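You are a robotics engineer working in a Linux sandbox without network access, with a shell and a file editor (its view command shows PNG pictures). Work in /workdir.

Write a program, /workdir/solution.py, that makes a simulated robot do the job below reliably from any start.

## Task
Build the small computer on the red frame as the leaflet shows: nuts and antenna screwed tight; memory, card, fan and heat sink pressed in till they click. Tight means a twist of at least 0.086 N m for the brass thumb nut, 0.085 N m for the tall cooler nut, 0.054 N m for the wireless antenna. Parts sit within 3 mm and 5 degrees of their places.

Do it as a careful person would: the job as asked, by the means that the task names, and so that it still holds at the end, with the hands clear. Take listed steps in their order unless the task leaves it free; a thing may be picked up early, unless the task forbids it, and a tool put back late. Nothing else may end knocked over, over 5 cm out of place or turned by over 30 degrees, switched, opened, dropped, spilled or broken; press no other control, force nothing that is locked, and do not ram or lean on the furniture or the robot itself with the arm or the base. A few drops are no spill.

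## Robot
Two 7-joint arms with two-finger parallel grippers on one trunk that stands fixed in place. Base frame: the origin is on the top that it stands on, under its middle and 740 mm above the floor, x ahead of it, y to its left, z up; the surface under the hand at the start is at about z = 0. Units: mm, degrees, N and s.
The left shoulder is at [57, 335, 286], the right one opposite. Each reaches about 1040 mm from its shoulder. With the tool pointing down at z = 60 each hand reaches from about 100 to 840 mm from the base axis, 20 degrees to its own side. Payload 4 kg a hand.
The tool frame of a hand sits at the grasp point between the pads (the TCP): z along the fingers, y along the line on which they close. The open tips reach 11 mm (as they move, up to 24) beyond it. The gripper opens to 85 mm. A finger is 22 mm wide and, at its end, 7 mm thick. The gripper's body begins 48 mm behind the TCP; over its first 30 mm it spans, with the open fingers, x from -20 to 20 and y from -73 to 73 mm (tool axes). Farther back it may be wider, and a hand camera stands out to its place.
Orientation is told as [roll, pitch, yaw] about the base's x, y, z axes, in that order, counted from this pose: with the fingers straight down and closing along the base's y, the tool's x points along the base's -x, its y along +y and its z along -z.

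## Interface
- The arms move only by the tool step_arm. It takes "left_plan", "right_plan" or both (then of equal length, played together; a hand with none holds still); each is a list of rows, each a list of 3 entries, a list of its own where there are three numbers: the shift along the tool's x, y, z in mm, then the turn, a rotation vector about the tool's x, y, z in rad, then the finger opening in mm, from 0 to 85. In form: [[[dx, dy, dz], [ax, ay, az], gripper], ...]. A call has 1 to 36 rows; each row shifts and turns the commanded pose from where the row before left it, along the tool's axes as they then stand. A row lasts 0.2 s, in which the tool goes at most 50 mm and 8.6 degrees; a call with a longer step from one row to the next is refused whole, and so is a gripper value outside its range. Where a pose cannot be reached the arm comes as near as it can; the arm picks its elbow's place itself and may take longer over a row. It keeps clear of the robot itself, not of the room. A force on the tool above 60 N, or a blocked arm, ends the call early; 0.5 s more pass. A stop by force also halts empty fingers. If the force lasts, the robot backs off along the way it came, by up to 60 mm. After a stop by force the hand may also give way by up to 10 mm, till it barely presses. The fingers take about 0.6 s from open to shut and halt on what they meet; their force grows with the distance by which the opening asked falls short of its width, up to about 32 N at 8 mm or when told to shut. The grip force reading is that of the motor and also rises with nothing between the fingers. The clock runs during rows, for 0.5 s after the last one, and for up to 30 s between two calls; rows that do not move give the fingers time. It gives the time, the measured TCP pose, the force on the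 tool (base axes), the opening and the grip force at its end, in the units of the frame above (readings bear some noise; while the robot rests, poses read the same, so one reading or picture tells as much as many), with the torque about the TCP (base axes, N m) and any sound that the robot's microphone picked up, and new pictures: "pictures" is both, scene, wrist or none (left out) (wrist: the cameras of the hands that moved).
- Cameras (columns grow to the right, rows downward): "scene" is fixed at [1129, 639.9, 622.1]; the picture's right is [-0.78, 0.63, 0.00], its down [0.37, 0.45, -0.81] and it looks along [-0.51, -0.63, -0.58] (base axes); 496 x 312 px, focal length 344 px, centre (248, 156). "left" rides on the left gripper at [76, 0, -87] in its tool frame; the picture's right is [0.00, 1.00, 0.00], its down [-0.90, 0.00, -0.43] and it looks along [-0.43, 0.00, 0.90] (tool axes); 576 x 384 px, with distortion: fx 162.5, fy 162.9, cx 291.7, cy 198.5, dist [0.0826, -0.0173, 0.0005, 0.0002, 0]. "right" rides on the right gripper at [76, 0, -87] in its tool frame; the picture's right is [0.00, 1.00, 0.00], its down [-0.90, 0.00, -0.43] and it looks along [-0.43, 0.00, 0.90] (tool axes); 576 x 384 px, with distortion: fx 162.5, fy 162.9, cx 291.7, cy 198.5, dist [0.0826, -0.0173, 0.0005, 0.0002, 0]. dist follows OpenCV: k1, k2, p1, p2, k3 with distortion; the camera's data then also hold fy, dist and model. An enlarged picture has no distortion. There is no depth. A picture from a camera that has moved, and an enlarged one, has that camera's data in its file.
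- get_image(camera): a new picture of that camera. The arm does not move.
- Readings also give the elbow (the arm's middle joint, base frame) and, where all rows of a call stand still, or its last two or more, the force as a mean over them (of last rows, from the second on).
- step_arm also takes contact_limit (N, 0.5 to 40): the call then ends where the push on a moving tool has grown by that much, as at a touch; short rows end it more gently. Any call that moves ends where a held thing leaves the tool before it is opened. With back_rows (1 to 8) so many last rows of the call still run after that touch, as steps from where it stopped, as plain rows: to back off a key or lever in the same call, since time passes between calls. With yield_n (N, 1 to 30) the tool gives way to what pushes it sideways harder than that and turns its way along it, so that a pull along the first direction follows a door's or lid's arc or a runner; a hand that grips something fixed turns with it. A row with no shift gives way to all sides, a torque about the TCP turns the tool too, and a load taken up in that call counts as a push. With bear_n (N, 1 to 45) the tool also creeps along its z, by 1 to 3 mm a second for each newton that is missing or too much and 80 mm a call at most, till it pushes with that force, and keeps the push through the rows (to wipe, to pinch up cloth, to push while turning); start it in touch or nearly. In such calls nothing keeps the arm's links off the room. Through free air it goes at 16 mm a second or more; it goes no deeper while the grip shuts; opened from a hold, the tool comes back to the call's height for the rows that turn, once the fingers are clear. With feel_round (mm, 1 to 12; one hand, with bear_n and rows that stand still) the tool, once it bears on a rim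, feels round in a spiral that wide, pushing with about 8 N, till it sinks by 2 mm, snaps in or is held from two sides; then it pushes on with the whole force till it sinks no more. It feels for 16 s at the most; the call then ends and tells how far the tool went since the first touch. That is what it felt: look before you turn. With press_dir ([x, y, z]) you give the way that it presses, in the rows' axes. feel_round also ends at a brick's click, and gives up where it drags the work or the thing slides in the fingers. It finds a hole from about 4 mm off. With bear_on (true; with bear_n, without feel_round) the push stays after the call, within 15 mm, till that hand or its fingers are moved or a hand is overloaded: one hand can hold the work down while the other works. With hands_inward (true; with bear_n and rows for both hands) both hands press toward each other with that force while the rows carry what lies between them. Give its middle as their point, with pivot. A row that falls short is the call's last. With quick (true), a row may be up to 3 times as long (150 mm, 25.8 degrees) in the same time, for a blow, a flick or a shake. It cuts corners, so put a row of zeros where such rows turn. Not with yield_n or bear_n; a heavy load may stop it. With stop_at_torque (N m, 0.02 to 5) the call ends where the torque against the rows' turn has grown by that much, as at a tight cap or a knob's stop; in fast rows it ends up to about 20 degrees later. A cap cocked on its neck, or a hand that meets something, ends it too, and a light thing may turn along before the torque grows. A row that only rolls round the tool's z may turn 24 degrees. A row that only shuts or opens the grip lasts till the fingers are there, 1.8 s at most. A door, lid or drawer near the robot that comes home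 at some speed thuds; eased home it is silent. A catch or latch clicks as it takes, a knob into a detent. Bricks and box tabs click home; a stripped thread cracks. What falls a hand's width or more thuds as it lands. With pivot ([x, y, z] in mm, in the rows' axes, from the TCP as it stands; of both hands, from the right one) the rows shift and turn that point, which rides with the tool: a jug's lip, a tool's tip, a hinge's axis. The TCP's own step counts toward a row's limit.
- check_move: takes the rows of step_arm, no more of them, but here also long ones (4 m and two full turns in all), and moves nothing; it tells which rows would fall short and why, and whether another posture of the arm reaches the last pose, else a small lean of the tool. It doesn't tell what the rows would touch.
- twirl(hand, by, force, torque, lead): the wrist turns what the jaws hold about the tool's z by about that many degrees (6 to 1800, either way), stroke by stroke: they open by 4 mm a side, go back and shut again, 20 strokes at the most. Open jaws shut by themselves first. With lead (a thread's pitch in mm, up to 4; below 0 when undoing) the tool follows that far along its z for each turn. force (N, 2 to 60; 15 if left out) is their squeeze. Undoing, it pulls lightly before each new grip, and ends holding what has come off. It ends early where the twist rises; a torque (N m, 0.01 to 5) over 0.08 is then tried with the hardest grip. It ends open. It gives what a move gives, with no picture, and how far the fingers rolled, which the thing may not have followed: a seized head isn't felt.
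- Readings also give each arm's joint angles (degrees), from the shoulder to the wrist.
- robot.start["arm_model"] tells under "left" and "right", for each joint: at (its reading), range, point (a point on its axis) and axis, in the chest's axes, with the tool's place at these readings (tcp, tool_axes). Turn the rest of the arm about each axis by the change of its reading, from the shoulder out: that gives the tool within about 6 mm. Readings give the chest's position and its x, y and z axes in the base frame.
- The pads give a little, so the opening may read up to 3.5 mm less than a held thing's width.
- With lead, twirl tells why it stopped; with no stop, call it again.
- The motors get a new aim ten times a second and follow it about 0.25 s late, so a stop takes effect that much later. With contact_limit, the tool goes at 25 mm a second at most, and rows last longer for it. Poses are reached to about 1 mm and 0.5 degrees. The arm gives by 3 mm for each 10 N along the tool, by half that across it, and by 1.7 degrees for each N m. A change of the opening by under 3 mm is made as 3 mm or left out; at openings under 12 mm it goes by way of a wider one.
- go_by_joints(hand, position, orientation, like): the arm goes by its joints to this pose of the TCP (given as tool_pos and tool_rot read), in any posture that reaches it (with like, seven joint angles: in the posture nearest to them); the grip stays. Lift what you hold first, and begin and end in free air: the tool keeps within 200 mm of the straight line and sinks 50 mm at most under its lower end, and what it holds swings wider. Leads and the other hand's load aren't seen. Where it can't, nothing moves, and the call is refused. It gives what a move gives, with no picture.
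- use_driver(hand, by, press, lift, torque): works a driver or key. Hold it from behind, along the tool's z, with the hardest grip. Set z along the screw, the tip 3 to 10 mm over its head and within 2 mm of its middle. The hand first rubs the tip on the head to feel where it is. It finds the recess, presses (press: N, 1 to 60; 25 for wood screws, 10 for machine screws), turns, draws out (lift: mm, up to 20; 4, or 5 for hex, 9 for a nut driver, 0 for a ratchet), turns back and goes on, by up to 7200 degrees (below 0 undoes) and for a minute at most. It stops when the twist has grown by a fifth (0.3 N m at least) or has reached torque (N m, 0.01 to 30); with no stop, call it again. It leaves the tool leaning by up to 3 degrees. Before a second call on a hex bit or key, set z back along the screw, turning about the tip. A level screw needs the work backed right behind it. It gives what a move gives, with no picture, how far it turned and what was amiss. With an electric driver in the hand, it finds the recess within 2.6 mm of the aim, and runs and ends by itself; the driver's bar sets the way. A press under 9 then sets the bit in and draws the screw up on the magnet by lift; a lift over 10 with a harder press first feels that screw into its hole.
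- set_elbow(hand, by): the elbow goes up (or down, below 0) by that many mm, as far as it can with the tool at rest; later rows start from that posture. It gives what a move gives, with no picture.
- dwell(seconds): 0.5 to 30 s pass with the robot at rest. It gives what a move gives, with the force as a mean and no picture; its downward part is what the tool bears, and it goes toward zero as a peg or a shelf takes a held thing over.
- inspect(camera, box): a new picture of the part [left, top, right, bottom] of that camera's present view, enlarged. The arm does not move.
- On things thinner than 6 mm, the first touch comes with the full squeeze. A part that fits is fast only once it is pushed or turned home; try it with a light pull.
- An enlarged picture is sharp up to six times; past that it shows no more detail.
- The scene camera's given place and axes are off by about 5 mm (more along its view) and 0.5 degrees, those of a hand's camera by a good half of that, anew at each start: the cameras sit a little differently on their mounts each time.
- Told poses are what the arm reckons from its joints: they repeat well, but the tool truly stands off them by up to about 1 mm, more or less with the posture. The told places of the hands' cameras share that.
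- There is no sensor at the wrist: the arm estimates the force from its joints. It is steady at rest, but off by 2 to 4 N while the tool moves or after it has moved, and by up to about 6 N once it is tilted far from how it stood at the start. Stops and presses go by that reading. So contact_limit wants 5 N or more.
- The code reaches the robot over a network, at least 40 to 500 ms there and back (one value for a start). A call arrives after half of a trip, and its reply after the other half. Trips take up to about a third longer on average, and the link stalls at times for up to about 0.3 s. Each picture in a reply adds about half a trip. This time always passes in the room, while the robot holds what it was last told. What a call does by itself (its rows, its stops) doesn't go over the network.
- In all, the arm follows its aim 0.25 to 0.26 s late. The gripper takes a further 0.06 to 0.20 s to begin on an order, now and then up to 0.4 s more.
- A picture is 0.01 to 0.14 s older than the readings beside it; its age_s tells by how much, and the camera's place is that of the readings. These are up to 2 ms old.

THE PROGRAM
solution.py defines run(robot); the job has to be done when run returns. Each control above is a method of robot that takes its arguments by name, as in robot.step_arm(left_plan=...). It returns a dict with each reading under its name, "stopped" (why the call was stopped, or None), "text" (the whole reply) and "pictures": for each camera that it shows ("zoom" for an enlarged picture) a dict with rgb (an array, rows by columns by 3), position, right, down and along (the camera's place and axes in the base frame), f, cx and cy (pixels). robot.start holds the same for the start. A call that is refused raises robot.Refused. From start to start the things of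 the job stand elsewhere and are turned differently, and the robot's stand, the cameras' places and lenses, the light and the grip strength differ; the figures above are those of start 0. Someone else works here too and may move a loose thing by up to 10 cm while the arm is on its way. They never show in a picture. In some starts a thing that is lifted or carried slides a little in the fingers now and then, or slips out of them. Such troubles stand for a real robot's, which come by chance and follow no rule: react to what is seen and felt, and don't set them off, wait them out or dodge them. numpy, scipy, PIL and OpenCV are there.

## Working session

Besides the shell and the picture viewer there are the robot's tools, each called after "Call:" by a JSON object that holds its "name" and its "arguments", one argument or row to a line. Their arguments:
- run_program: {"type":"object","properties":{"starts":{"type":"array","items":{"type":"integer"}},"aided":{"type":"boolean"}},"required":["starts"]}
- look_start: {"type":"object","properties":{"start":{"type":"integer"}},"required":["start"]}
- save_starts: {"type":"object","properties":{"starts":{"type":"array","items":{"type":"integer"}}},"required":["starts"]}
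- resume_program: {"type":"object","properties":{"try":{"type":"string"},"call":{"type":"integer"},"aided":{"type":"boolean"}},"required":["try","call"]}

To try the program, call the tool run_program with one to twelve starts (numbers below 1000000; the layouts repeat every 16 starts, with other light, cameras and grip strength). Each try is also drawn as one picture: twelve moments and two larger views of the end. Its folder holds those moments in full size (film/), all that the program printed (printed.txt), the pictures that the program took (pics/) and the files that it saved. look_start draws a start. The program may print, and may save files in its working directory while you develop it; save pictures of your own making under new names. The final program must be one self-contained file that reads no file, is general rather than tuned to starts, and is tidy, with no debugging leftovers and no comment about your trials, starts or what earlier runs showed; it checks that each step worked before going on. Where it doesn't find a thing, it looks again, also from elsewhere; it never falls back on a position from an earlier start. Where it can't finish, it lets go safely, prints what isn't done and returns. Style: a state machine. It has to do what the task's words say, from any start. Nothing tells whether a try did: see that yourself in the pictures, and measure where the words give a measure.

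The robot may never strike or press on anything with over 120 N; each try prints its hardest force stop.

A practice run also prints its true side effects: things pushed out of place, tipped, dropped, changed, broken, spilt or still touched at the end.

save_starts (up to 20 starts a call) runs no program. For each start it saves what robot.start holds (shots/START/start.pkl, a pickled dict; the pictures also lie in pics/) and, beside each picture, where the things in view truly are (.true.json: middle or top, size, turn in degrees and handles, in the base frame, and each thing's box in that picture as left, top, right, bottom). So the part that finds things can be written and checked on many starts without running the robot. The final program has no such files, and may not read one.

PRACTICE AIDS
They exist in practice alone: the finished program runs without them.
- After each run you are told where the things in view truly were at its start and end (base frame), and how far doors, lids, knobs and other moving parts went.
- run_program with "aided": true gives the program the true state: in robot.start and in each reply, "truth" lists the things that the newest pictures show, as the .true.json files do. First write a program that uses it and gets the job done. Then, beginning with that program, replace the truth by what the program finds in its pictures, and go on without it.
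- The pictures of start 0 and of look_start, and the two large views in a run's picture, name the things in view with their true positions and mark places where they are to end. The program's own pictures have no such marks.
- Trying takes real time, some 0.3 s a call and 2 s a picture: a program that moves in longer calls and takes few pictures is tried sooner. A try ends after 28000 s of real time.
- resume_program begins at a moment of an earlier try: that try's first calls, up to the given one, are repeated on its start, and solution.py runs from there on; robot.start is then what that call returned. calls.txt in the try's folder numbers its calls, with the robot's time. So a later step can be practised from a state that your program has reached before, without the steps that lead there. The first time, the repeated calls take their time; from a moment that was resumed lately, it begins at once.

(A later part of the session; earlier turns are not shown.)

```bash
cd /workdir && cat src/b_shapes.py src/f_kinds.py
```

```text
# --------------------------------------------------------------------------
# The things. Each shape has its origin at the middle of its foot, and the axes that it has in the finished computer.
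# --------------------------------------------------------------------------

MAT_TOP = 6.0
PLATE_TOP = 14.0
BOARD_SEAT = 24.0
POSTS = ((-75, -75), (75, 75), (75, -75), (-77, 27))


def frame_shape():
    """The red frame; its origin is on the table, under the middle of the motherboard's place."""
    shape = Shape(3.0)
    shape.solid((-99, 99), (-94, 194), (MAT_TOP, PLATE_TOP))
    shape.square((-99.1, 99.1), (-94, 194), PLATE_TOP)
    shape.paint('red', (-99, 99), (-94, 194), (PLATE_TOP, PLATE_TOP), 12)
    for xs, ys in (((-108, -104), (-94, 194)), ((104, 108), (-94, 194)), ((-99, 99), (-103, -99)), ((-99, 99), (199, 203))):
        shape.paint('mat', xs, ys, (MAT_TOP, MAT_TOP), 8)
    shape.well(span(-42, 107.2), span(148, 61.2), (PLATE_TOP, 21.5), span(-42, 101.2), span(148, 55.2), 'black')
    for x in (42, 82):
        shape.well(span(x, 14), span(148, 77), (PLATE_TOP, 34), span(x, 8.1), span(148, 71.1), 'black')
    shape.spacing = 1.0
    for index, (x, y) in enumerate(POSTS):
        shape.rod(x, y, (PLATE_TOP, BOARD_SEAT - 0.3), 3.25, rims=(1,))
        shape.rod(x, y, (BOARD_SEAT, 34.0 if index < 2 else 27.5), 2.0 if index < 2 else 1.8, rims=(1,))
    return shape


def board_shape():
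    shape, top = Shape(2.0), 1.6
    shape.solid((-85, 85), (-85, 85), (0, top))
    shape.square((-85.1, 85.1), (-85.1, 85.1), top)
    for xs, ys in (((-84, -52), (-60, 38)), ((2, 84), (-24, 38)), ((-70, 52), (52, 64)), ((52, 84), (-68, -56))):
        shape.paint('green', xs, ys, (top, top), 8)
    for y in (45.9, 69.9):
        shape.well(span(-12.9, 139.1), span(y, 9.0), (top, 8.3), span(-12.9, 130.5), span(y, 2.2), 'pale')
    shape.well(span(62, 9), span(-10, 93), (top, 9.0), span(62, 4.2), span(-10, 87.8), 'black')
    for side in (-1, 1):
        shape.solid(span(36.2 + 13 * side, 2.6), span(-40, 28.6), (top, 5.0))
        shape.solid(span(36.2, 28.6), span(-40 + 13 * side, 2.6), (top, 5.0))
    shape.square(span(36.2, 12.3), span(-40, 12.3), 2.6)
    shape.box(span(-2.5, 74), span(-74, 21.2), (top, 31.4))
    shape.solid(span(-25, 46.8), span(-5, 46.8), (top, 4.7))
    shape.square(span(-25, 46.8), span(-5, 46.8), top)
    shape.square(span(-25, 38.3), span(-5, 38.3), 4.8)
    for side in (-1, 1):
        shape.solid(span(-25, 46.8), span(-5 + 22 * side, 2.8), (top, 7.3))
        shape.line((-48.4, -5 + 23.4 * side, 7.3), (-1.6, -5 + 23.4 * side, 7.3))
    shape.spacing = 1.2
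    for x, y in POSTS:
        shape.ring(np.array([x, y, top]), 5.2)
        shape.ring(np.array([x, y, top]), 2.5)
    for x in (-65, 15):
        shape.rod(x, -5, (top, 9.2), 3.1, rims=(1,))
        shape.rod(x, -5, (9.2, 23.4), 2.0, rims=(1,))
        shape.solid(span(x, 2), span(-5, 2), (23, 26))
    for index in range(7):
        shape.rod(-55.7 + 9.93 * index, -50, (top, 8.7), 2.45, rims=(1,))
    shape.rod(-30.3, -74.6, (31.4, 36.5), 2.95)
    return shape


def thumb_nut_shape():
    shape = Shape(1.0)
    shape.rod(0, 0, (0, 4), 4.5, rims=(0,))
    shape.rod(0, 0, (4, 16), 7.4, 'olive')
    for z, radius in ((0, 3.4), (16, 4.0), (16, 6.0)):
        shape.dab('brass', circle(radius, z, 8))
    for z in (0, 16):
        shape.ring(z * Z, 2.25)
        shape.dab('black', circle(0.7, z, 4))
    shape.dab('olive', circle(4.5, 2, 9))
    return shape


def tall_nut_shape():
    shape = Shape(1.0)
    shape.rod(0, 0, (0, 20.3), 5.5, rims=(0,))
    shape.rod(0, 0, (20.3, 35.6), 7.0, rims=(0,))
    shape.ring(36.5 * Z, 6.5)
    shape.solid((-4.5, 4.5), (-4.5, 4.5), (30, 36.5))
    for radius in (1.5, 3.2, 4.8):
        shape.dab('steel', circle(radius, 36.5, 8))
    return shape


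def antenna_shape():
    shape = Shape(1.2)
    shape.rod(0, 0, (0, 9.3), 6.05)
    shape.rod(0, 0, (9.3, 31.3), 6.05, 'black', rims=(1,))
    shape.rod(0, 0, (31.3, 54.5), 4.6, 'black', rims=(1,))
    shape.solid((-2, 2), (-2, 2), (54, 58))
    shape.dab('black', circle(1.5, 58, 6))
    return shape


def processor_shape():
    shape = Shape(1.2)
    for half, cut, low, high, edges in ((20.05, 6.3, 0, 1.4, (0.7,)), (17.6, 5.6, 1.4, 6, (6,))):
        shape.solid((-half, half), (cut - half, half), (low, high))
        shape.solid((-half, half - cut), (-half, half), (low, high))
        for z in edges:
            reach = half + 0.01
            shape.outline([(-reach, -reach, z), (reach - cut, -reach, z), (reach, cut - reach, z), (reach, reach, z), (-reach, reach, z)])
    shape.paint('steel', (-16, 16), (-4, 16), (6, 6), 7)
    shape.paint('steel', (-16, 2), (-16, -4), (6, 6), 7)
    shape.paint('green', (-18, 14), (-14, 18), (0, 0), 5)
    shape.dab('brass', [(12.3 + along + inward, -12.3 + along - inward, 6) for along in (-2, -1, 0, 1, 2) for inward in (0, -0.8)])
    for along in (-12, -6, 0, 6, 12):
        shape.dab('green', [(along, 19, 1.4), (along, -19, 1.4), (19, along, 1.4), (-19, along, 1.4)])
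    return shape


def heat_sink_shape():
    shape = Shape(1.2)
    shape.solid((-11, 11), (-11, 11), (0, 17))
    shape.square((-11, 11), (-11, 11), 0)
    for y in np.linspace(-10.45, 10.45, 7):
        shape.square((-11, 11), span(y, 1.1), 17)
        for x, face in itertools.product((-11, 11), span(y, 1.1)):
            shape.line((x, face, 0 if abs(face) > 10.5 else 8), (x, face, 17))
    for side in (-1, 1):
        shape.paint('blue', (-11, 11), (11 * side,) * 2, (0, 17))
        shape.paint('blue', (11 * side,) * 2, (-11, 11), (0, 17))
    for z in (0, 17):
        shape.paint('blue', (-11, 11), (-11, 11), (z, z))
    return shape


def cooler_shape():
    shape, sides = Shape(1.5), span(0, 53.9)
    shape.box(sides, sides, (4, 22))
    shape.well(sides, sides, (22, 26), span(0, 49.9), span(0, 49.9))
    shape.paint('copper', (-23, 23), (-23, 23), (22, 22), 6)
    for y in np.linspace(-23.4, 23.4, 16):
        for side in (-0.6, 0.6):
            shape.line((-8, y + side, 22), (8, y + side, 22))
    for side in (-1, 1):
        shape.box(sorted((20 * side, 46.75 * side)), (-8.8, 8.8), (0, 2.7), foot=False)
        shape.ring(np.array([40 * side, 0, 2.7]), 2.8)
        shape.dab('pale', [(x * side, y, 2.7) for x in (32, 38, 44) for y in (-6, 6)])
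        shape.paint('black', (-25, 25), (26.9 * side,) * 2, (23, 25), 5)
    shape.solid((-20, 20), (-20, 20), (0, 4))
    return shape


def fan_shape():
    shape = Shape(1.5)
    shape.box((-25, 25), (-25, 25), (0, 15))
    shape.ring(15 * Z, 23.4)
    for radius in (5, 12, 17):
        shape.dab('black', circle(radius, 15, 12))
    for x, y in itertools.product((-1, 1), repeat=2):
        shape.dab('pale', [(a * x, b * y, 15) for a, b in ((22, 22), (19, 19), (22.5, 15), (15, 22.5), (22, 19), (19, 22))])
    return shape


def memory_shape():
    shape = Shape(2.0)
    shape.box((-66.5, 66.5), (-3.1, 3.1), (13, 37.2), foot=False)
    shape.solid((-66.5, 66.5), (-3.1, 3.1), (6, 14))
    shape.solid((-64, 64), (-0.7, 0.7), (0, 6))
    shape.box((54.4, 66.6), (-3.4, 3.4), (29.4, 37.6))
    shape.paint('purple', (-65, 52), (0, 0), (37.2, 37.2), 3)
    shape.paint('orange', (56, 65), (-1, 1), (37.6, 37.6), 1.2)
    for side in (-1, 1):
        shape.panel(1, 3.1 * side, (-40.4, 20.8), (11.7, 24.1))
        for xs in ((-65, -43), (24, 52)):
            shape.paint('purple', xs, (3.1 * side,) * 2, (14, 34), 9)
        shape.paint('orange', (57, 64), (3.4 * side,) * 2, (31, 36), 1.5)
    return shape


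def card_shape():
    shape = Shape(2.0)
    shape.box((-8, -4), (-67.8, 67.8), (7.3, 64), 'dark')
    shape.box((-4, 8), (-66.5, 66.5), (8, 60.7))
    shape.paint('pale', (0, 6), (-64, 64), (60.7, 60.7), 3)
    for y in (-32, 32):
        shape.ring(np.array([8, y, 33]), 23.3, (Y, Z))
        shape.paint('black', (8, 8), span(y, 26), span(33, 26), 7)
    for y in (-61, 0, 61):
        shape.paint('pale', (8, 8), span(y, 6), (12, 56), 5)
    shape.solid((-5.8, -4.2), (-41.5, 41.5), (0, 7.3))
    shape.outline([(-5.81, -41.5, 7), (-5.81, -41.5, 0), (-5.81, 41.5, 0), (-5.81, 41.5, 7)])
    for x in (-5.8, -4.2):
        shape.paint('brass', (x, x), (-26, 40), (1, 3), 1.5)
    return shape


def drive_shape():
    shape = Shape(2.5)
    shape.box((-3.2, 3.2), (-34.7, 34.7), (22, 99.8), foot=False)
    shape.solid((-3.2, 3.2), (-34.7, 34.7), (0, 23))
    shape.paint('teal', (-1.5, 1.5), (-33, 33), (99.8, 99.8), 2)
    for side in (-1, 1):
        shape.panel(0, 3.2 * side, (-29.5, 29.5), (29.9, 80.2))
        shape.paint('teal', (0, 0), (34.7 * side,) * 2, (20, 98), 4)
        shape.paint('teal', (3.2 * side,) * 2, (-33, 33), (14, 27), 6)
        shape.paint('grey', (3.2 * side,) * 2, (-26, 26), (40, 56), 8)
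    return shape


def supply_shape():
    shape = Shape(2.0)
    shape.box((-49.6, 49.6), (-26.6, 26.6), (0, 39.6))
    for side in (-1, 1):
        shape.panel(1, 26.6 * side, (-35, 35), (14.2, 26.7))
        shape.paint('pale', (-48, 48), span(23.5 * side, 2), (39.6, 39.6), 4)
        shape.paint('pale', span(46 * side, 2), (-22, 22), (39.6, 39.6), 4)
    shape.paint('grey', (-38, 38), (-17, 17), (39.6, 39.6), 8)
    return shape


def holder_shape(length, width, height, floor=0.0):
    shape = Shape(2.0)
    shape.box(span(0, length), span(0, width), (floor, floor + height), 'pale')
    return shape


def mat_shape():
    shape, xs, ys = Shape(8.0), span(0, 320), span(0, 840)
    shape.solid(xs, ys, (0, MAT_TOP))
    shape.square(xs, ys, MAT_TOP)
    return shape


def leaflet_shapes():
    """The leaflet's lower margin, by which it is found, and the whole leaning sheet."""
    margin, sheet, slope = Shape(5.0), Shape(), np.array([-0.5, 0, 0.866])
    margin.solid((-12, 0), (-210, 210), (-1, 0))
    margin.line((0, -210, 0), (0, 210, 0))
    margin.paint('pale', (-5, -5), (-208, 208), (0, 0), 8)
    for y in (-210, 210):
        for _ in range(4):
            margin.line((0, y, 0), (0, y, 0) + 40 * slope)
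    for along in np.arange(9, 298, 9):
        sheet.solid((-150, (along - 9) * slope[0]), (-210, 210), ((along - 9) * slope[2], along * slope[2]))
    return margin, sheet


def pads_shape(opening):
    """The outlines of the finger pads, in the tool's frame."""
    shape, tip = Shape(1.0), tip_reach(opening)
    for side in (-1, 1):
        inner, grey, outer = (side * (opening / 2 + depth) for depth in (0.2, 1.7, 6.8))
        shape.line((11, grey, tip - 36), (11, grey, tip - 7))
        shape.line((11, outer, tip - 36), (11, outer, tip - 7))
        shape.line((11, grey, tip - 37.5), (11, outer, tip - 37.5))
        shape.line((9.7, grey, tip - 1.65), (9.7, outer, tip - 1.65))
        shape.line((6, inner, tip), (-6, inner, tip))
        shape.line((-11, inner, tip - 7), (-11, inner, tip - 26))
    return shape


def tip_reach(opening):
    """How far the finger tips stand beyond the TCP."""
    return np.sqrt(57.15 ** 2 - (opening / 2 - 4.9) ** 2) - 31.6


def finger_solids(opening, squeezed=None):
    """Boxes round the fingers and round their links, in the tool's frame, over the way from opening to squeezed."""
    squeezed = opening if squeezed is None else squeezed
    tip, inner, half = tip_reach(squeezed), squeezed / 2, opening / 2
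    fingers = (((-11, 11), (inner, half + 7), (tip - 38, tip)),
               ((-8, 8), (half + 6, half + 11), (tip - 14, tip - 5)),
               ((-8, 8), (half + 6, half + 14), (tip - 38, tip - 14)))
    links = (((-14, 14), (half + 3, half + 24), (tip - 55, tip - 33)),
             ((-20, 20), (max(half - 20, 3), max(half + 28, 55)), (-70, tip - 48)))
    return [np.array([[(xs[0], low, zs[0]), (xs[1], high, zs[1])] for xs, ys, zs in group for low, high in (ys, (-ys[1], -ys[0]))])
            for group in (fingers, links)]


PALM = np.array([[(-21, -58, -100), (21, 58, -48)], [(-33, -26, -100), (33, 26, -62)],
                 [(-57, -16, -116), (-33, 16, -86)], [(60, -13, -120), (100, 13, -82)]], float)
CUFF = np.array([[(-43, -25, -350), (43, 25, -84)], [(-25, -43, -350), (25, 43, -84)], [(38, -47, -168), (80, 47, -118)]], float)


def hand_solids(opening):
    return np.vstack([*finger_solids(opening), PALM, CUFF])


@lru_cache(None)
def hand_skin(opening, squeezed):
    """Points on the hand, in groups, each with how far a thing between its points may be from the nearest."""
    fingers, links = finger_solids(opening, squeezed)
    return (skin(fingers, 4.5), 1.2), (skin(np.vstack([links, PALM]), 13), 6.0), (skin(CUFF, 32), 14.0)


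FRAME, BOARD, MAT = frame_shape(), board_shape(), mat_shape()
LEAFLET_MARGIN, LEAFLET = leaflet_shapes()


# --------------------------------------------------------------------------
# The parts, the ways to hold them, and the leaflet's steps.
# --------------------------------------------------------------------------

UPRIGHT = np.eye(4)
ON_SIDES = (turn(X, 90), turn(X, -90), turn(Y, 90), turn(Y, -90))
UPSIDE_DOWN = turn(X, 180)


@dataclass
class Grips:
    """Poses of the tool in a part's frame, with the widths that they span, the openings with which the fingers come and
    go, and how poor a hold each gives."""
    poses: np.ndarray
    widths: np.ndarray
    openings: np.ndarray
    costs: np.ndarray

    def __getitem__(self, chosen):
        chosen = np.atleast_1d(chosen)
        return Grips(self.poses[chosen], self.widths[chosen], self.openings[chosen], self.costs[chosen])

    def __len__(self):
        return len(self.poses)


def slack(width, extra=8.0):
    """The opening with which the fingers pass by a part of this width."""
    return float(np.clip(width + extra, 14, 85))


@dataclass
class Pinch:
    """Two opposite faces of a box on a part, and places between them for the finger tips."""
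    axis: int
    box: tuple
    tips: tuple
    step: float = 5.0       # degrees between the tool's leans
    play: float = 8.0       # how much wider than the box the fingers open
    cost: float = 0.0

    def grips(self, shape):
        low, high = np.transpose(self.box)
        closing, width = np.eye(3)[self.axis], high[self.axis] - low[self.axis]
        first = np.eye(3)[(self.axis + 1) % 3]
        tips = list(self.tips)
        tips.insert(self.axis, [(low + high)[self.axis] / 2])
        poses = np.array([axes_pose(tip, closing, carry(turn(closing, angle), first)) @ shift(0, 0, -tip_reach(width))
                          for tip in itertools.product(*tips) for angle in np.arange(0, 360, self.step)])

        size = np.delete(high - low, self.axis)
        counts = np.insert(np.clip(size // 1.5, 8, 40).astype(int), self.axis, 1)
        face = list(itertools.product(*(np.linspace(a, b, 2 * count + 1)[1::2] for a, b, count in zip(low, high, counts))))
        x, z = (np.float32(inverse(poses)[:, axis]) @ np.float32(np.c_[face, np.ones(len(face))]).T for axis in (0, 2))
        covered = (np.abs(x) < 11) & (np.abs(z - np.float32(tip_reach(width) - 19)) < 18.2)
        share = np.minimum(covered.mean(1) * size.prod() / min(0.8 * size.prod(), 15 * min(size.min(), 18)), 1)
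        poses, share = poses[share > 0.45], share[share > 0.45]

        hand = np.vstack([points for points, _ in hand_skin(width + 1, width + 1)])
        free = ~within(poses, hand, shape.solids) & ~within(inverse(poses), shape.points[::3], hand_solids(slack(width))[6:], 3)
        poses, share = poses[free], share[free]
        costs = self.cost + 5 * (1 - share) ** 2 + np.abs(carry(inverse(poses), shape.middle)[:, 0]) / 25
        poses = np.concatenate([poses, poses @ turn(Z, 180)])
        return poses, np.full(len(poses), width), np.full(len(poses), slack(width, self.play)), np.tile(costs, 2)


@dataclass(eq=False)
class Kind:
    name: str
    shape: Shape
    turns: int                          # in so many places round its z it looks the same; 0: in all
    pinches: tuple
    rests: tuple = (UPRIGHT,)           # the stances in which it may be put down
    levels: tuple = (MAT_TOP / 2,)      # about how high its foot may be at the start
    holder: Shape = None                # what it stands in or on at the start
    topples: bool = False               # whether it is likely to be found lying
    low: bool = False                   # whether its sides are so low that the fingers have to feel for the right height

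    @cached_property
    def grips(self):
        return Grips(*(np.concatenate(column) for column in zip(*(pinch.grips(self.shape) for pinch in self.pinches))))

    @property
    def stances(self):
        """The ways in which it can lie, other than on a thin edge."""
        others = np.array([UPSIDE_DOWN, *{0: ON_SIDES[:1], 1: ON_SIDES, 2: ON_SIDES[::2], 4: ON_SIDES[:1]}[self.turns]])
        sizes = np.ptp(carry(others, box_corners(self.shape.bounds)), axis=1)
        return UPRIGHT, *others[sizes[:, 2] < 4.2 * sizes[:, :2].min(1)]

    def twins(self, pose, count=24):
        """The poses that can't be told from this one."""
        if self.turns:
            return np.array([pose @ turn(Z, 360 * k / self.turns) for k in range(self.turns)])
        return np.array([pose @ turn(Z, heading(pose[2]) + 360 * k / count) for k in range(count)])

    def offset(self, pose, place):
        """How far a pose is from a place: sideways, upward, and in degrees."""
        step = carry(inverse(place), carry(pose, self.shape.middle * (1, 1, 0))) - self.shape.middle * (1, 1, 0)
        angle = min(apart(twin, place)[1] for twin in self.twins(pose)) if self.turns else angle_between(pose[:3, 2], place[:3, 2])
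        return np.linalg.norm(step[:2]), step[2], angle


def barrel(radius, zs, tips):
    """The pinch across a round part."""
    return Pinch(1, ((-1, 1), (-radius, radius), zs), (np.arange(-4.5, 5, 1.5), tips))


LYING = (UPRIGHT, turn(Y, 90))
ANY_WAY = (*LYING, UPSIDE_DOWN)
MOTHERBOARD = Kind('motherboard', BOARD, 1, (
    Pinch(1, (span(-2.5, 74), span(-74, 22), (1.6, 31.4)), ((0,), (11,))),), levels=(26,), holder=holder_shape(160, 130, 20, -20))
THUMB_NUT = Kind('brass thumb nut', thumb_nut_shape(), 0, (
    barrel(7.4, (4, 16), (3.5, 5, 6.5, 8, 9.5, 11, 12.5)),
    Pinch(2, ((-4.5, 4.5), (-4.5, 4.5), (0, 16)), ((-4, 0, 4), (-4, 0, 4)), 15)),
    (*ANY_WAY, turn(Y, 115)), (0, MAT_TOP), topples=True)
HEAT_SINK = Kind('heat sink', heat_sink_shape(), 2, tuple(
    Pinch(axis, ((-11, 11), (-11, 11), (0, 17)), ((-6, -3, 0, 3, 6), (3, 5, 7, 9, 11, 13))) for axis in (0, 1)),
    (*ANY_WAY, ON_SIDES[0]))
PROCESSOR = Kind('processor', processor_shape(), 1, (
    *(Pinch(axis, ((-20, 20), (-20, 20), (0, 1.4)), ((0,), (-1.4, 4)), play=4.6) for axis in (0, 1)),
    *(Pinch(axis, ((-17.5, 17.5), (-17.5, 17.5), (1.4, 6)), ((0,), (1.9, 2.5)), cost=4) for axis in (0, 1))),
    levels=(MAT_TOP / 2, 16), holder=holder_shape(30, 30, 10, -10), low=True)
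COOLER = Kind('cooler', cooler_shape(), 2, (
    Pinch(1, ((-27, 27), (-27, 27), (0, 26)), ((-12, 0, 12), (6, 10, 14, 18))),
    Pinch(2, ((-27, 27), (-27, 27), (0, 26)), ((0,), (-10, 10)), 15)))
TALL_NUT = Kind('tall cooler nut', tall_nut_shape(), 0, (barrel(7, (20.3, 36), (12, 17, 22, 24.5, 27, 30, 33)),), LYING)
FAN = Kind('fan', fan_shape(), 4, (
    Pinch(1, ((-25, 25), (-25, 25), (0, 15)), ((-8, 0, 8), (2, 4, 6, 7.5, 9, 11, 13))),
    Pinch(2, ((-25, 25), (-25, 25), (0, 15)), ((-8, 8), (-14, 14)), 15)))
MEMORY = Kind('memory module', memory_shape(), 1, (
    Pinch(1, ((-66.5, 66.5), (-3.3, 3.3), (6, 37.2)), ((-15, 0, 15), (20, 23, 26))),
    Pinch(2, ((-64, 64), (-3, 3), (0, 37.2)), ((-45, -30, 0, 30, 45), (-2.5, 0, 2.5)))),
    ON_SIDES[:2], holder=holder_shape(143, 13, 12))
ANTENNA = Kind('antenna', antenna_shape(), 0, (barrel(6, (0, 31), (8, 12, 16, 20)),), LYING)
CARD = Kind('graphics card', card_shape(), 1, (
    Pinch(0, ((-8, 8), (-66, 66), (8, 60.7)), ((-12, 0, 12), (38, 44))),
    Pinch(2, ((-8, -2), (-41, 41), (0, 64)), ((-6, -3, 0, 4), (-32, 0, 32)))), ON_SIDES[2:], holder=holder_shape(30.5, 114, 7.3), topples=True)
DRIVE = Kind('drive', drive_shape(), 2, (
    Pinch(0, ((-3.3, 3.3), (-34.7, 34.7), (0, 99.8)), ((0,), (74, 80))),
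    Pinch(1, ((-3.3, 3.3), (-34.7, 34.7), (0, 99.8)), ((-2.8, 0, 2.8), (30, 50, 74, 80)))),
    ON_SIDES[2:3], holder=holder_shape(15, 77, 14))
SUPPLY = Kind('power supply', supply_shape(), 2, (
    Pinch(1, ((-49.6, 49.6), (-27, 27), (0, 39.6)), ((-20, 0, 20), (12, 18, 26))),
    Pinch(2, ((-49.6, 49.6), (-27, 27), (0, 39.6)), ((-20, 0, 20), (-8, 8)), 15)))

# The big ones come first: what has been found is left out of the search for the rest.
KINDS = (MOTHERBOARD, SUPPLY, DRIVE, MEMORY, CARD, COOLER, FAN, PROCESSOR, HEAT_SINK, THUMB_NUT, TALL_NUT, ANTENNA)


@dataclass
class Thread:
    pitch: float
    torque: float       # asked of the wrist, somewhat over what counts as tight
    width: float        # where the fingers turn it
    tips: float         # how far over its seat the finger tips stay
    top: float          # where the stretch that they touch ends


@dataclass
class Step:
    kind: Kind
    host: Kind          # the part that takes it; None for the frame
    seat: tuple         # its place on the host
    mouth: float        # how far over its seat it first meets the host
    rest: float = 0.0   # how far over its seat it stays before it is pressed or screwed home
    press_at: tuple = None
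    thread: Thread = None
    snug: bool = False  # whether its bay leaves it next to no play lengthwise
    lean: float = 3.5   # by how many degrees it may seem to be off and still be in

    def easing(self, way):
        """Poses over the seat by which a snug part dips one end into its bay, sets it against the wall there and comes
        level. It sways all the while, so as not to come to rest on the rim."""
        sizes = np.ptp(self.kind.shape.bounds, axis=0)[:2]
        along, tilt = way * np.eye(3)[sizes.argmax()], np.degrees(8 / sizes.max())
        across, end = np.cross(Z, along), along * sizes.max() / 2
        stages = np.array([(0, -1.5, -2.5, tilt), (17, 4.5, -2.5, tilt), (20, 4.5, 1.5, tilt), (33, 4.5, 1.5, 0), (34, 5, 0.5, 0)])
        depths, pushes, tilts = (np.interp(range(35), stages[:, 0], column) for column in stages.T[1:])
        return [shift(end + (self.mouth - depth) * Z + push * along + np.sin(k * np.pi / 2) * across) @ turn(across, tilt) @ shift(-end)
                for k, (depth, push, tilt) in enumerate(zip(depths, pushes, tilts))]


STEPS = (
    Step(MOTHERBOARD, None, (0, 0, BOARD_SEAT), 11.5),
    *(Step(THUMB_NUT, None, (x, y, BOARD_SEAT + 1.6), 9.5, 4.3, thread=Thread(0.7, 0.12, 14.8, 7.5, 16), lean=12) for x, y in POSTS[:2]),
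    Step(HEAT_SINK, MOTHERBOARD, (36.2, -40, 1.9), 4.5, 1.0, press_at=(0, 0, 17)),
    Step(PROCESSOR, MOTHERBOARD, (-25, -5, 4.6), 4.0, lean=2.5),
    Step(COOLER, MOTHERBOARD, (-25, -5, 10.5), 17.0),
    *(Step(TALL_NUT, MOTHERBOARD, (x, -5, 12.8), 13.5, 4.9, thread=Thread(0.7, 0.12, 14, 25.5, 36), lean=12) for x in (15, -65)),
    Step(FAN, COOLER, (0, 0, 22.0), 4.5, 1.0, press_at=(0, 0, 15)),
    *(Step(MEMORY, MOTHERBOARD, (-12.9, y, 2.0), 7.0, 2.5, press_at=(0, 0, 37.2)) for y in (45.9, 69.9)),
    Step(ANTENNA, MOTHERBOARD, (-30.3, -74.6, 31.6), 8.0, 3.7, thread=Thread(1.3, 0.082, 12, 14, 31), lean=12),
    Step(CARD, MOTHERBOARD, (67, -10, 2.0), 7.5, 1.2, press_at=(-5, 0, 64)),
    *(Step(DRIVE, None, (x, 148, PLATE_TOP), 20.5, snug=True) for x in (82, 42)),
    Step(SUPPLY, None, (-42, 148, PLATE_TOP), 8.0, snug=True),
)
```

```bash
cd /workdir && cat src/d_tint.py src/d_trace.py
```

```text
# --------------------------------------------------------------------------
# Searching pictures for a shape, by its colours and its edges.
# --------------------------------------------------------------------------

# Each colour: its hue and the width round it, the ramp of its saturation and that of its brightness.
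TINTS = {
    'red': (5, 9, (0.5, 0.62), (0.1, 0.2)),
    'mat': (202, 10, (0.2, 0.33), (0.15, 0.25)),
    'wood': (34, 6, (0.25, 0.38), (0.15, 0.25)),
    'green': (138, 32, (0.15, 0.35), (0.04, 0.1)),
    'brass': (39, 8, (0.6, 0.74), (0.1, 0.2)),
    'olive': (108, 62, (0.2, 0.33), (0.06, 0.12)),
    'orange': (22, 6, (0.5, 0.68), (0.35, 0.5)),
    'copper': (24, 22, (0.02, 0.15), (0.05, 0.15)),
    'purple': (270, 20, (0.25, 0.45), (0.08, 0.16)),
    'teal': (181, 12, (0.55, 0.75), (0.05, 0.12)),
    'blue': (222, 12, (0.55, 0.72), (0.0, 0.05)),
    'pale': (0, 180, (0.33, 0.2), (0.25, 0.4)),
    'grey': (0, 180, (0.3, 0.18), (0.0, 0.05)),
    'steel': (25, 25, (0.5, 0.36), (0.6, 0.45)),
    'black': (0, 180, (-1, 0), (0.42, 0.26)),
    'dark': (0, 180, (0.3, 0.18), (0.7, 0.55)),
    'glare': (58, 7, (0.06, 0.14), (0.9, 0.97)),
}
ALSO = {'brass': 'glare', 'olive': 'brass', 'steel': 'grey', 'dark': 'black'}


def ramp(values, start, end):
    return np.clip((values - start) / (end - start), 0, 1)


@lru_cache(None)
def tint_tables(name):
    middle, width, saturations, values = TINTS[name]
    levels = np.arange(256) / 255
    tables = ramp(np.abs(wrapped(358.6 * levels - middle)), width + 6, width), ramp(levels, *saturations), ramp(levels, *values)
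    return np.uint8(np.round(255 * np.array(tables)))


def tint_map(hsv, name):
    """A map, from 0 to 255, of how well each pixel shows this colour."""
    def both(a, b):
        return cv2.multiply(a, b, scale=1 / 255)

    if name == 'any':
        return np.full_like(hsv[0], 200)
    if name == 'ground':
        return cv2.max(both(tint_map(hsv, 'mat'), ~tint_map(hsv, 'blue')), both(tint_map(hsv, 'wood'), ~tint_map(hsv, 'brass')))
    hue, saturation, value = map(cv2.LUT, hsv, tint_tables(name))
    tint = both(both(hue, saturation), value)
    return cv2.max(tint, tint_map(hsv, ALSO[name])) if name in ALSO else tint


def tone_curves(views):
    """The table that gives the red frame and the blue mat in a camera's pictures their usual colours."""
    usual = np.log([(197, 62, 43), (99, 151, 184)])
    shown = np.log([np.percentile(np.vstack([view.rgb[tint_map(view.hsv, name) > 100] for view in views] + [np.exp(colour)]), 65, axis=0) + 0.5
                    for name, colour in zip(('red', 'mat'), usual)])
    gamma = np.clip((shown[0] - shown[1]) @ (usual[0] - usual[1]) / ((shown[0] - shown[1]) ** 2).sum(), 0.75, 1.45)
    gains = np.exp((usual - gamma * shown).mean(0))
    return np.uint8(np.clip(gains * np.arange(256)[:, None, None] ** gamma, 0, 255))


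def edge_map(rgb):
    """Thin edges as vectors: their length (up to 1000) tells how clear an edge is, their angle is twice that of its normal."""
    across, down = (cv2.Sobel(rgb, cv2.CV_32F, *order, scale=1 / 8) for order in ((1, 0), (0, 1)))
    total = np.ones((1, 3), np.float32)
    doubled = cv2.transform(across * across - down * down, total), cv2.transform(2 * across * down, total)
    square, angle = cv2.cartToPolar(*doubled)
    pixels, normals = np.dstack(np.indices(square.shape, np.float32)[::-1]), np.dstack([np.cos(angle / 2), np.sin(angle / 2)])
    crest = (square >= sample(square, pixels + normals)) & (square >= sample(square, pixels - normals))
    clear = 1000 * crest * np.tanh(square / (4 + 0.022 * cv2.transform(rgb, total)) ** 2) / (square + 1e-6)
    return np.dstack([clear * part for part in doubled]).astype(np.int16)


SIGHTS = unit([(np.cos(2.4 * k) * np.sqrt(1 - z * z), np.sin(2.4 * k) * np.sqrt(1 - z * z), z)
               for k, z in enumerate(np.linspace(-1, 1, 260))])


def spread(chosen, weights=None, count=48):
    """The numbers of so many items, evenly drawn from the chosen ones (from all, if none is chosen)."""
    numbers = np.flatnonzero(chosen | ~chosen.any())
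    total = np.cumsum(np.ones(len(numbers)) if weights is None else weights[numbers])
    return numbers[np.searchsorted(total, (np.arange(count) + 0.5) / count * total[-1])]


@lru_cache(None)
def aspect(shape, number):
    """What shows of a shape along one line of sight: spots and their colours, edge points and their
    directions, points of the outline and the ways out from them."""
    eye, here = shape.middle + (200 + shape.radius) * SIGHTS[number], np.eye(4)
    colours = np.array([shape.palette.index(name) for name in shape.tints])
    order = np.argsort(colours, kind='stable')
    spots, colours = shape.spots[order], colours[order]
    shown = ~piercing(here, shape.solids, spots, eye)
    # A small patch of its own colour tells more than its size alone would say.
    painted = spread(shown, (np.bincount(colours, shown)[colours] + 1) ** -0.5)
    points, tangents = (values[::1 + len(shape.points) // 400] for values in shape.edges(eye))
    shown = ~piercing(here, shape.solids, points, eye)
    rims, ways = np.vstack([points, points]), unit(np.cross(np.vstack([tangents, -tangents]), SIGHTS[number]))
    outside = np.tile(shown, 2)
    for out in (1.5, 4):
        outside[outside] = ~piercing(here, shape.solids, eye + 3 * (rims + out * ways - eye)[outside], eye)
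    edge, rim = spread(shown), spread(outside)
    return np.float32([spots[painted], points[edge], tangents[edge], rims[rim], ways[rim]]), colours[painted]


def nearness(view, others, over):
    """A map of how far from the camera the hand or one of the other things is, where one shows and stands over that level."""
    depth = np.full((view.height, view.width), 10000, np.int16)
    corners = [carry(pose, shape.corners) for shape, pose in others]
    corners += [carry(view.tool, box_corners(box)) for box in np.vstack(finger_solids(view.opening))] if view.tool is not None else []
    boxes = np.vstack([np.zeros((0, 3)), *corners]).reshape(-1, 8, 3)
    boxes = boxes[(boxes[..., 2].max(1) > over) & (((boxes - view.eye) @ view.pose[:3, 2]).min(1) > 5)]
    distances, pixels = np.linalg.norm(boxes.mean(1) - view.eye, axis=1), view.project(boxes).round().astype(np.int32)
    for box in np.argsort(-distances):
        cv2.fillConvexPoly(depth, cv2.convexHull(np.ascontiguousarray(pixels[box])), int(distances[box]))
    return depth


class Likeness:
    """Scores many poses of a shape at once, from 0 to 1, by how well its colours and edges show in the views.

    Other things hide it if they stand over the given level, unless they are that far behind it.
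    """

    def __init__(self, shape, views, others=(), behind=1e3, over=-1.0, ground='ground'):
        self.shape, self.views, self.behind = shape, views, behind
        self.tints = shape.palette + (ground,)
        self.depths = [nearness(view, others, over) for view in views]
        self.maps = {}

    def soft_maps(self, view, blur):
        blur = 0.7 * 1.5 ** max(round(np.log(blur / 0.7) / np.log(1.5)), 0)
        if self.maps.get(view, (None,))[0] != blur:
            self.maps[view] = blur, *view.soft_maps(self.tints, blur)
        return self.maps[view]

    def chosen(self, middles, most):
        """For each view, the numbers of the places for which it is among the best."""
        faults = []
        for view, depth in zip(self.views, self.depths):
            pixels, distances = view.project(middles), np.linalg.norm(middles - view.eye, axis=1)
            inset = np.minimum(pixels, (view.width, view.height) - pixels).min(1) * distances / view.focal[0] / self.shape.radius
            hidden = sample(depth, pixels) < distances + self.behind
            faults.append(np.where(inset > -0.9, distances + 150 * np.clip(0.8 - inset, 0, 2) + 150 * hidden, np.inf))
        worst = np.sort(faults, axis=0)[:most][-1]
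        return [np.flatnonzero(np.isfinite(fault) & (fault <= worst)) for fault in faults]

    def __call__(self, poses, blur, stride=1, most=5):
        if len(poses) > 1500 * stride:
            return np.concatenate([self(part, blur, stride, most) for part in np.array_split(poses, len(poses) // (1200 * stride) + 1)])
        shape, tints = self.shape, len(self.shape.palette)
        sums, counts = np.zeros((2, tints + 2, len(poses)))
        middles = poses[:, :3, :3] @ shape.middle + poses[:, :3, 3]
        for view, depth, inside in zip(self.views, self.depths, self.chosen(middles, most)):
            if not len(inside):
                continue
            axes, origins = np.float32(poses[inside, :3, :3].transpose(0, 2, 1)), np.float32(poses[inside, None, :3, 3])
            sights = np.einsum('nij,nj->ni', axes, view.eye - middles[inside])
            numbers, rows = np.unique(np.float32(sights).dot(SIGHTS.T.astype(np.float32)).argmax(1), return_inverse=True)
            places, colours = (np.array(column) for column in zip(*(aspect(shape, number) for number in numbers)))
            spots, points, tangents, rims, ways = places[..., ::stride, :].swapaxes(0, 1)
            places = np.hstack([spots, rims + (1.5 + blur) * ways, points, points + tangents])[rows] @ axes + origins
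            pixels = view.project(places).reshape(len(inside), 4, -1, 2).swapaxes(0, 1)
            shown = view.holds(pixels[:3]) & (np.stack([sample(depth, part) for part in pixels[:3]])
                                              > np.linalg.norm(sights, axis=1)[:, None] + self.behind)
            width, tint_maps, edges, shrink = self.soft_maps(view, blur * view.focal[0] / np.linalg.norm(sights, axis=1).mean())
            u, v = np.moveaxis(pixels[3] - pixels[2], -1, 0)
            pixels = (pixels[:3] + 0.5) / shrink - 0.5
            found, colours = sample(edges, pixels[2]), colours[rows, ::stride]
            along = (found[..., 0] * (v * v - u * u) - found[..., 1] * (2 * u * v)) / (u * u + v * v + 1e-9)
            pixels[0, ..., 1] += len(edges) * colours
            pixels[1, ..., 1] += len(edges) * tints
            painted = sample(tint_maps, pixels[0]) / np.float32(255)
            terms = [(painted, shown[0] & (colours == k)) for k in range(tints)]
            terms += [(sample(tint_maps, pixels[1]) / np.float32(255), shown[1]), (np.clip(along * (width / 400), 0, 1), shown[2])]
            for k, (values, valid) in enumerate(terms):
                sums[k, inside] += np.einsum('ij,ij->i', values, valid) * stride
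                counts[k, inside] += np.count_nonzero(valid, axis=1) * stride
        logs = np.log(0.08 + 0.92 * (sums + 0.3) / (counts + 1))
        colour = ((logs * counts)[:tints].sum(0) - 12) / (counts[:tints].sum(0) + 6)
        return np.exp(0.45 * colour + 0.25 * logs[-2] + 0.3 * logs[-1]) * (1 - 0.5 * np.exp(-counts[-1] / 20))


def jolted(poses, steps, middle):
    """Each pose turned about the thing's middle and shifted by its step."""
    out = poses.copy()
    out[:, :3, :3] = Rotation.from_rotvec(steps[:, 3:], degrees=True).as_matrix() @ poses[:, :3, :3]
    out[:, :3, 3] += steps[:, :3] + (poses[:, :3, :3] - out[:, :3, :3]) @ middle
    return out


def climb(likeness, poses, sigma, blurs, cost=None, tries=80):
    """Improves each pose by trying ever smaller jolts; returns the poses and their scores, the best first."""
    chance, shape = np.random.default_rng(0), likeness.shape
    for blur in blurs:
        steps = chance.normal(size=(len(poses), tries, 6)) * sigma * blur / blurs[0]
        steps *= chance.uniform(0.2, 1, (len(poses), tries, 1)) * (chance.random(steps.shape) < 0.7)
        steps[:, 0] = 0
        trials = jolted(np.repeat(poses, tries, 0), steps.reshape(-1, 6), shape.middle)
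        scores = (likeness(trials, blur) - (cost(trials) if cost else 0)).reshape(len(poses), tries)
        poses, scores = trials[scores.argmax(1) + tries * np.arange(len(poses))], scores.max(1)
    order = np.argsort(-scores)
    return poses[order], scores[order]


def distinct(poses, scores, shape, distance, places=6, each=4):
    """The best poses that are unlike each other: a few at each of a few places."""
    order = np.argsort(-scores)
    middles, axes, kept = (poses[:, :3, :3] @ shape.middle + poses[:, :3, 3])[order], poses[order, :3, :3], []
    free = np.ones(len(order), bool)
    while free.any() and len(kept) < places * each:
        first = free.argmax()
        kept.append(first)
        away = np.linalg.norm(middles - middles[first], axis=1)
        free &= (away > distance) | ((axes * axes[first]).sum((1, 2)) < 1 + 2 * np.cos(np.radians(25)))
        if (away[kept] < 2 * distance).sum() >= each:
            free &= away > 2 * distance
    return poses[order[kept]]


def unlike(shape, scored):
    """Of these poses with their scores, the first at each place."""
    kept = []
    for pose, score in scored:
        if all(np.linalg.norm(carry(pose - other, shape.middle)) > max(shape.radius / 2, 14) for other, _ in kept):
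            kept.append((pose, score))
    return kept


def likely_places(likeness, grid, level, blur):
    """The points of the grid over which, at that level, most views show the shape's colours and not the ground."""
    shows, seen, tops = np.zeros(len(grid)), np.zeros(len(grid)), grid + level * Z
    for view, depth, inside in zip(likeness.views, likeness.depths, likeness.chosen(tops, 5)):
        if len(inside):
            pixels, distances = view.project(tops[inside]), np.linalg.norm(tops[inside] - view.eye, axis=1)
            clear = view.holds(pixels) & (sample(depth, pixels) > distances + likeness.behind)
            _, maps, edges, shrink = likeness.soft_maps(view, blur * view.focal[0] / distances.mean())
            maps = maps.reshape(-1, *edges.shape[:2]) / np.float32(255)
            ground = maps[-1] * (likeness.tints[-1] != 'any')
            shows[inside] += clear * sample(np.minimum(maps[:-1].sum(0), 1 - ground), (pixels + 0.5) / shrink - 0.5)
            seen[inside] += clear
    shares = shows / (seen + 0.5)
    return grid[np.argsort(-shares)[:min((shares > 0.3).sum(), 700)]]


def sweep_views(likeness, stances, region, levels, turns):
    """Likely poses of a thing that rests in one of these stances, on one of these levels, anywhere in the region."""
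    shape = likeness.shape
    pitch = float(np.clip(np.sqrt(shape.radius * np.ptp(shape.bounds, axis=0).min()) / 4.5, 2.5, 12))
    grid = np.stack(np.meshgrid(*(np.arange(low, high + pitch, pitch) for low, high in region), [0.0]), -1).reshape(-1, 3)
    poses = []
    for stance, level in itertools.product(stances, levels):
        rested = shape.rested(shift(-carry(stance, shape.middle)) @ stance, level)
        whole = 360 / turns if abs(stance[2, 2]) > 0.9 else 360
        yawed = [turn(Z, yaw) @ rested for yaw in np.arange(0, whole, min(np.degrees(1.4 * pitch / shape.radius), 24))]
        places = likely_places(likeness, grid, shape.heights(rested)[1], 0.6 * pitch)
        batch = np.tile(yawed, (len(places), 1, 1))
        batch[:, :3, 3] += np.repeat(places, len(yawed), 0)
        if len(batch):
            poses.append(batch[np.argsort(-likeness(batch, 0.6 * pitch, stride=4, most=3))[:600]])
    if not poses:
        return np.zeros((0, 4, 4)), np.zeros(0)
    poses = np.concatenate(poses)
    scores = likeness(poses, 0.5 * pitch)

    def afloat(trials):
        lowest = (trials[:, 2, :3] @ box_corners(shape.bounds).T).min(1) + trials[:, 2, 3]
        return 0.02 * (np.maximum(min(levels) - 5 - lowest, 0) + np.maximum(lowest - max(levels) - 4, 0))

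    spin, blurs = np.degrees(pitch / shape.radius), np.geomspace(0.5 * pitch, 0.7, 8)
    sigma = 0.7 * np.array([pitch, pitch, pitch, 1.5 * spin, 1.5 * spin, spin])
    poses, scores = climb(likeness, distinct(poses, scores, shape, 2 * pitch, 6, 3), sigma, blurs[:3], afloat, 50)
    return climb(likeness, distinct(poses, scores, shape, 2 * pitch, 4, 2), sigma * blurs[3] / blurs[0], blurs[3:], afloat, 60)


# --------------------------------------------------------------------------
# Telling from close by exactly how a shape lies.
# --------------------------------------------------------------------------

BEARINGS = 12


def edge_fields(view, scale):
    """For each of a few bearings of an edge's normal, and each pixel: how far the nearest such edge is along that normal
    and altogether, and how much that speaks for an edge at the pixel, which is little where such edges are everywhere."""
    clear, doubled = cv2.cartToPolar(*np.float32(np.moveaxis(view.edges, 2, 0)))
    rows, columns = np.indices(clear.shape, np.float32)
    fields = np.zeros((BEARINGS, *clear.shape, 3), np.int8)
    for bearing, fields_here in zip(np.arange(BEARINGS) * np.pi / BEARINGS, fields):
        edges = (clear > 250) & (np.cos(doubled - np.float32(2 * bearing)) > 0.9)
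        edges[0, 0] = True
        distance, labels = cv2.distanceTransformWithLabels(np.uint8(~edges), cv2.DIST_L2, 3, labelType=cv2.DIST_LABEL_PIXEL)
        along = columns * np.float32(np.cos(bearing)) + rows * np.float32(np.sin(bearing))
        near = np.exp(-0.5 * (distance / np.float32(max(0.4 * scale, 1.2))) ** 2)
        chance = cv2.blur(near, (int(9 * scale),) * 2) + 0.04
        for k, values in enumerate((along[edges][labels - 1] - along, distance, 30 * np.log(0.35 + 0.65 * near / chance))):
            fields_here[..., k] = np.clip(values, -127, 127).round()
    return fields


@lru_cache(3000)
def wires(shape, sight):
    """Evenly spread points on the edges that show along a line of sight, their directions, and the length that each stands for."""
    eye = shape.middle + (120 + shape.radius / 2) * unit(sight)
    points, tangents = shape.edges(eye)
    lengths = np.linalg.norm(np.cross(tangents, unit(points - eye)), axis=1) * shape.spacing
    shown = ~piercing(np.eye(4), shape.solids, points, eye)
    chosen = spread(shown, lengths + 1e-3, 144)
    return np.float32([points[chosen], tangents[chosen]]), lengths[shown].sum() / len(chosen)


class Tracer(Likeness):
    """Draws many poses of a shape at once onto the edges in enlarged pictures, and tells how much speaks for each."""

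    def __init__(self, shape, views, near, *others, **options):
        super().__init__(shape, views, *others, **options)
        self.fields = [edge_fields(view, view.scale(near)) for view in views]

    def wires(self, poses, view):
        sights = np.einsum('nji,nj->ni', poses[:, :3, :3], view.eye - carry(poses, self.shape.middle))
        sights, rows = np.unique((9 * unit(sights)).round(), axis=0, return_inverse=True)
        return [np.array(column)[rows.ravel()] for column in zip(*(wires(self.shape, tuple(sight)) for sight in sights))]

    def traced(self, poses, number, wired):
        """For each edge point: its place from the thing's middle, the way in which a shift moves it across its edge, how far
        it has to go that way, how far its nearest edge is, how much that speaks for it, and whether it can be seen."""
        view, seen_as = self.views[number], np.float32(inverse(self.views[number].pose) @ poses)
        points, tangents = np.moveaxis(wired @ seen_as[:, None, :3, :3].swapaxes(-1, -2), 1, 0)
        x, y, z = np.moveaxis(points + seen_as[:, None, :3, 3], -1, 0)
        x, y, pitch = x / z, y / z, z / np.float32(view.focal[0])
        bearing = np.arctan2(tangents[..., 0] - x * tangents[..., 2], y * tangents[..., 2] - tangents[..., 1])
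        sector = (bearing * (BEARINGS / np.pi)).round().astype(int)
        pixels = np.stack([x, y], -1) * np.float32(view.focal) + np.float32(view.centre)
        column, row = np.moveaxis(pixels.round().clip(0, (view.width - 1, view.height - 1)).astype(int), -1, 0)
        across, distance, merit = np.moveaxis(self.fields[number][sector % BEARINGS, row, column], -1, 0)
        cos, sin = np.cos(bearing), np.sin(bearing)
        across = np.where(sector // BEARINGS % 2, -across, across) + (column - pixels[..., 0]) * cos + (row - pixels[..., 1]) * sin
        middles = carry(seen_as, self.shape.middle)
        shown = view.holds(pixels) & (self.depths[number][row, column] > np.linalg.norm(middles, axis=1)[:, None] + self.behind)
        back = np.float32(view.pose[:3, :3].T)
        levers = (points + np.float32(seen_as[:, :3, 3] - middles)[:, None]) @ back
        return levers, np.stack([cos, sin, -cos * x - sin * y], -1) @ back, across * pitch, distance * pitch, merit / 30, shown

    def pulled(self, poses, sigma, reaches, axes=np.eye(4)):
        """The poses, each drawn onto the edges within these reaches, in steps of about sigma along the axes."""
        turned = np.kron(np.eye(2), axes[:3, :3])
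        stiffness = turned @ np.diag(np.maximum(sigma, 1e-3) ** -2.0) @ turned.T
        for round_, reach in enumerate(reaches):
            if round_ % 3 == 0:
                wired = [self.wires(poses, view)[0] for view in self.views]
            normal, pull = np.tile(stiffness, (len(poses), 1, 1)), 0
            for number in range(len(self.views)):
                levers, ways, misses, distances, _, shown = self.traced(poses, number, wired[number])
                slopes = np.concatenate([ways, np.radians(np.cross(levers, ways))], -1)
                trusted = (slopes * np.float32(shown / (1 + (distances / reach) ** 2) ** 2 / reach)[..., None]).swapaxes(1, 2)
                normal, pull = normal + trusted @ slopes, pull + trusted @ np.float32(misses[..., None])
            poses = jolted(poses, np.linalg.solve(normal, pull)[..., 0], self.shape.middle)
        return poses

    def evidence(self, poses):
        """For each pose, how much its edges speak for it, for each millimetre of the thing's size and each view."""
        total = 0
        for number, view in enumerate(self.views):
            wired, length = self.wires(poses, view)
            *_, merits, shown = self.traced(poses, number, wired)
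            total = total + (merits * shown).sum(1) * length
        return total / (10 * self.shape.radius * len(self.views))

    def worth(self, poses):
        """What the edges and the colours together say for each pose."""
        return self.evidence(poses) + 0.6 * np.log(self(poses, 1.0, stride=2) / 0.6)


def round_about(shape, poses, count, size):
    """So many poses, strewn round these by about that much or less."""
    chance = np.random.default_rng(count + len(poses))
    steps = chance.normal(size=(count, 6)) * size * chance.uniform(0.1, 1, (count, 1)) * (chance.random((count, 6)) < 0.7)
    return jolted(poses[np.arange(count) % len(poses)], steps, shape.middle)


def settle(tracer, pose, ways, starts, upright):
    """The pose that the pictures bear out best, and its worth: near this one, turned in one of these ways, or near the other starts.

    A pose on its side has to be worth so much more than an upright one.
    """
    shape, ways = tracer.shape, shift(tracer.shape.middle) @ ways @ shift(-tracer.shape.middle)

    def likely(poses, count):
        trials = round_about(shape, np.array(poses), 25 * count, (8, 8, 4, 25, 25, 8))
        return list(trials[np.argsort(-tracer(trials, 2.5, stride=3))[:count]])

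    trials, best = [*round_about(shape, pose[None], 60, 5 * shape.step), *likely([*(pose @ ways), *(shape.levelled(pose) @ ways)], 200)], []
    trials = np.array(trials + (likely(starts, 100) if starts else []))
    for rounds in range(1, 8):
        trials = np.array([*best, *tracer.pulled(trials, 2 * shape.step, (4, 2.8, 2, 1.4, 1, 0.6))])
        worths = tracer.worth(trials) - upright * np.minimum(1 - trials[:, 2, 2], 1)
        marks, free, best = carry(trials, shape.landmarks), worths.copy(), []
        while len(best) < 14 and np.isfinite(free).any():
            best.append(trials[free.argmax()])
            free[np.abs(marks - marks[free.argmax()]).max((1, 2)) < 2 + 0.3 * len(best)] = -np.inf
        if rounds >= 4 and worths.max() < worths[0] + 0.03:
            break
        trials = np.concatenate([round_about(shape, np.array(best[:1] * 3 + best[:3] + best), 180 + rounds, 6 * shape.step * (1, 1, 1, 1.5, 1.5, 1)),
                                 round_about(shape, best[0] @ ways, 50 + rounds, 4 * shape.step)])
    return best[0], worths.max()


def marks_on(shape, pose, view, others):
    """The edges that a picture shows on a held thing, as points on it and directions: mainly those that lie across
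    the way in which it may slide. None if there are too few."""
    clear, doubled = cv2.cartToPolar(*np.float32(np.moveaxis(view.edges, 2, 0)))
    rows, columns = np.nonzero(clear > 500)
    seen_as, bearings = inverse(pose) @ view.pose, doubled[rows, columns] / 2
    eye, rays = seen_as[:3, 3], np.c_[(np.c_[columns, rows] - view.centre) / view.focal, np.ones(len(rows))] @ seen_as[:3, :3].T
    depths = np.concatenate([entries(shape.solids, eye, eye + part, -0.7) for part in np.array_split(rays, 12)])
    on = np.isfinite(depths)
    points, bearings = eye + (depths[on, None] + 0.7) * rays[on], bearings[on]
    seen = view.sees(carry(pose, points), others, spare=2.5)
    if seen.sum() < 40:
        return None
    tangents = np.c_[-np.sin(bearings), np.cos(bearings)] @ seen_as[:3, :2].T
    return np.float32([points, tangents])[:, spread(seen, np.sin(bearings) ** 4 + 0.03, 240)]


class Tracker(Tracer):
    """Traces a thing by the marks that an earlier picture showed on it."""

    def __init__(self, shape, view, near, marks):
        super().__init__(shape, [view], near, behind=-1e3)
        self.marks = marks

    def wires(self, poses, view):
        return self.marks[None], 10 * self.shape.radius / self.marks.shape[1]
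```

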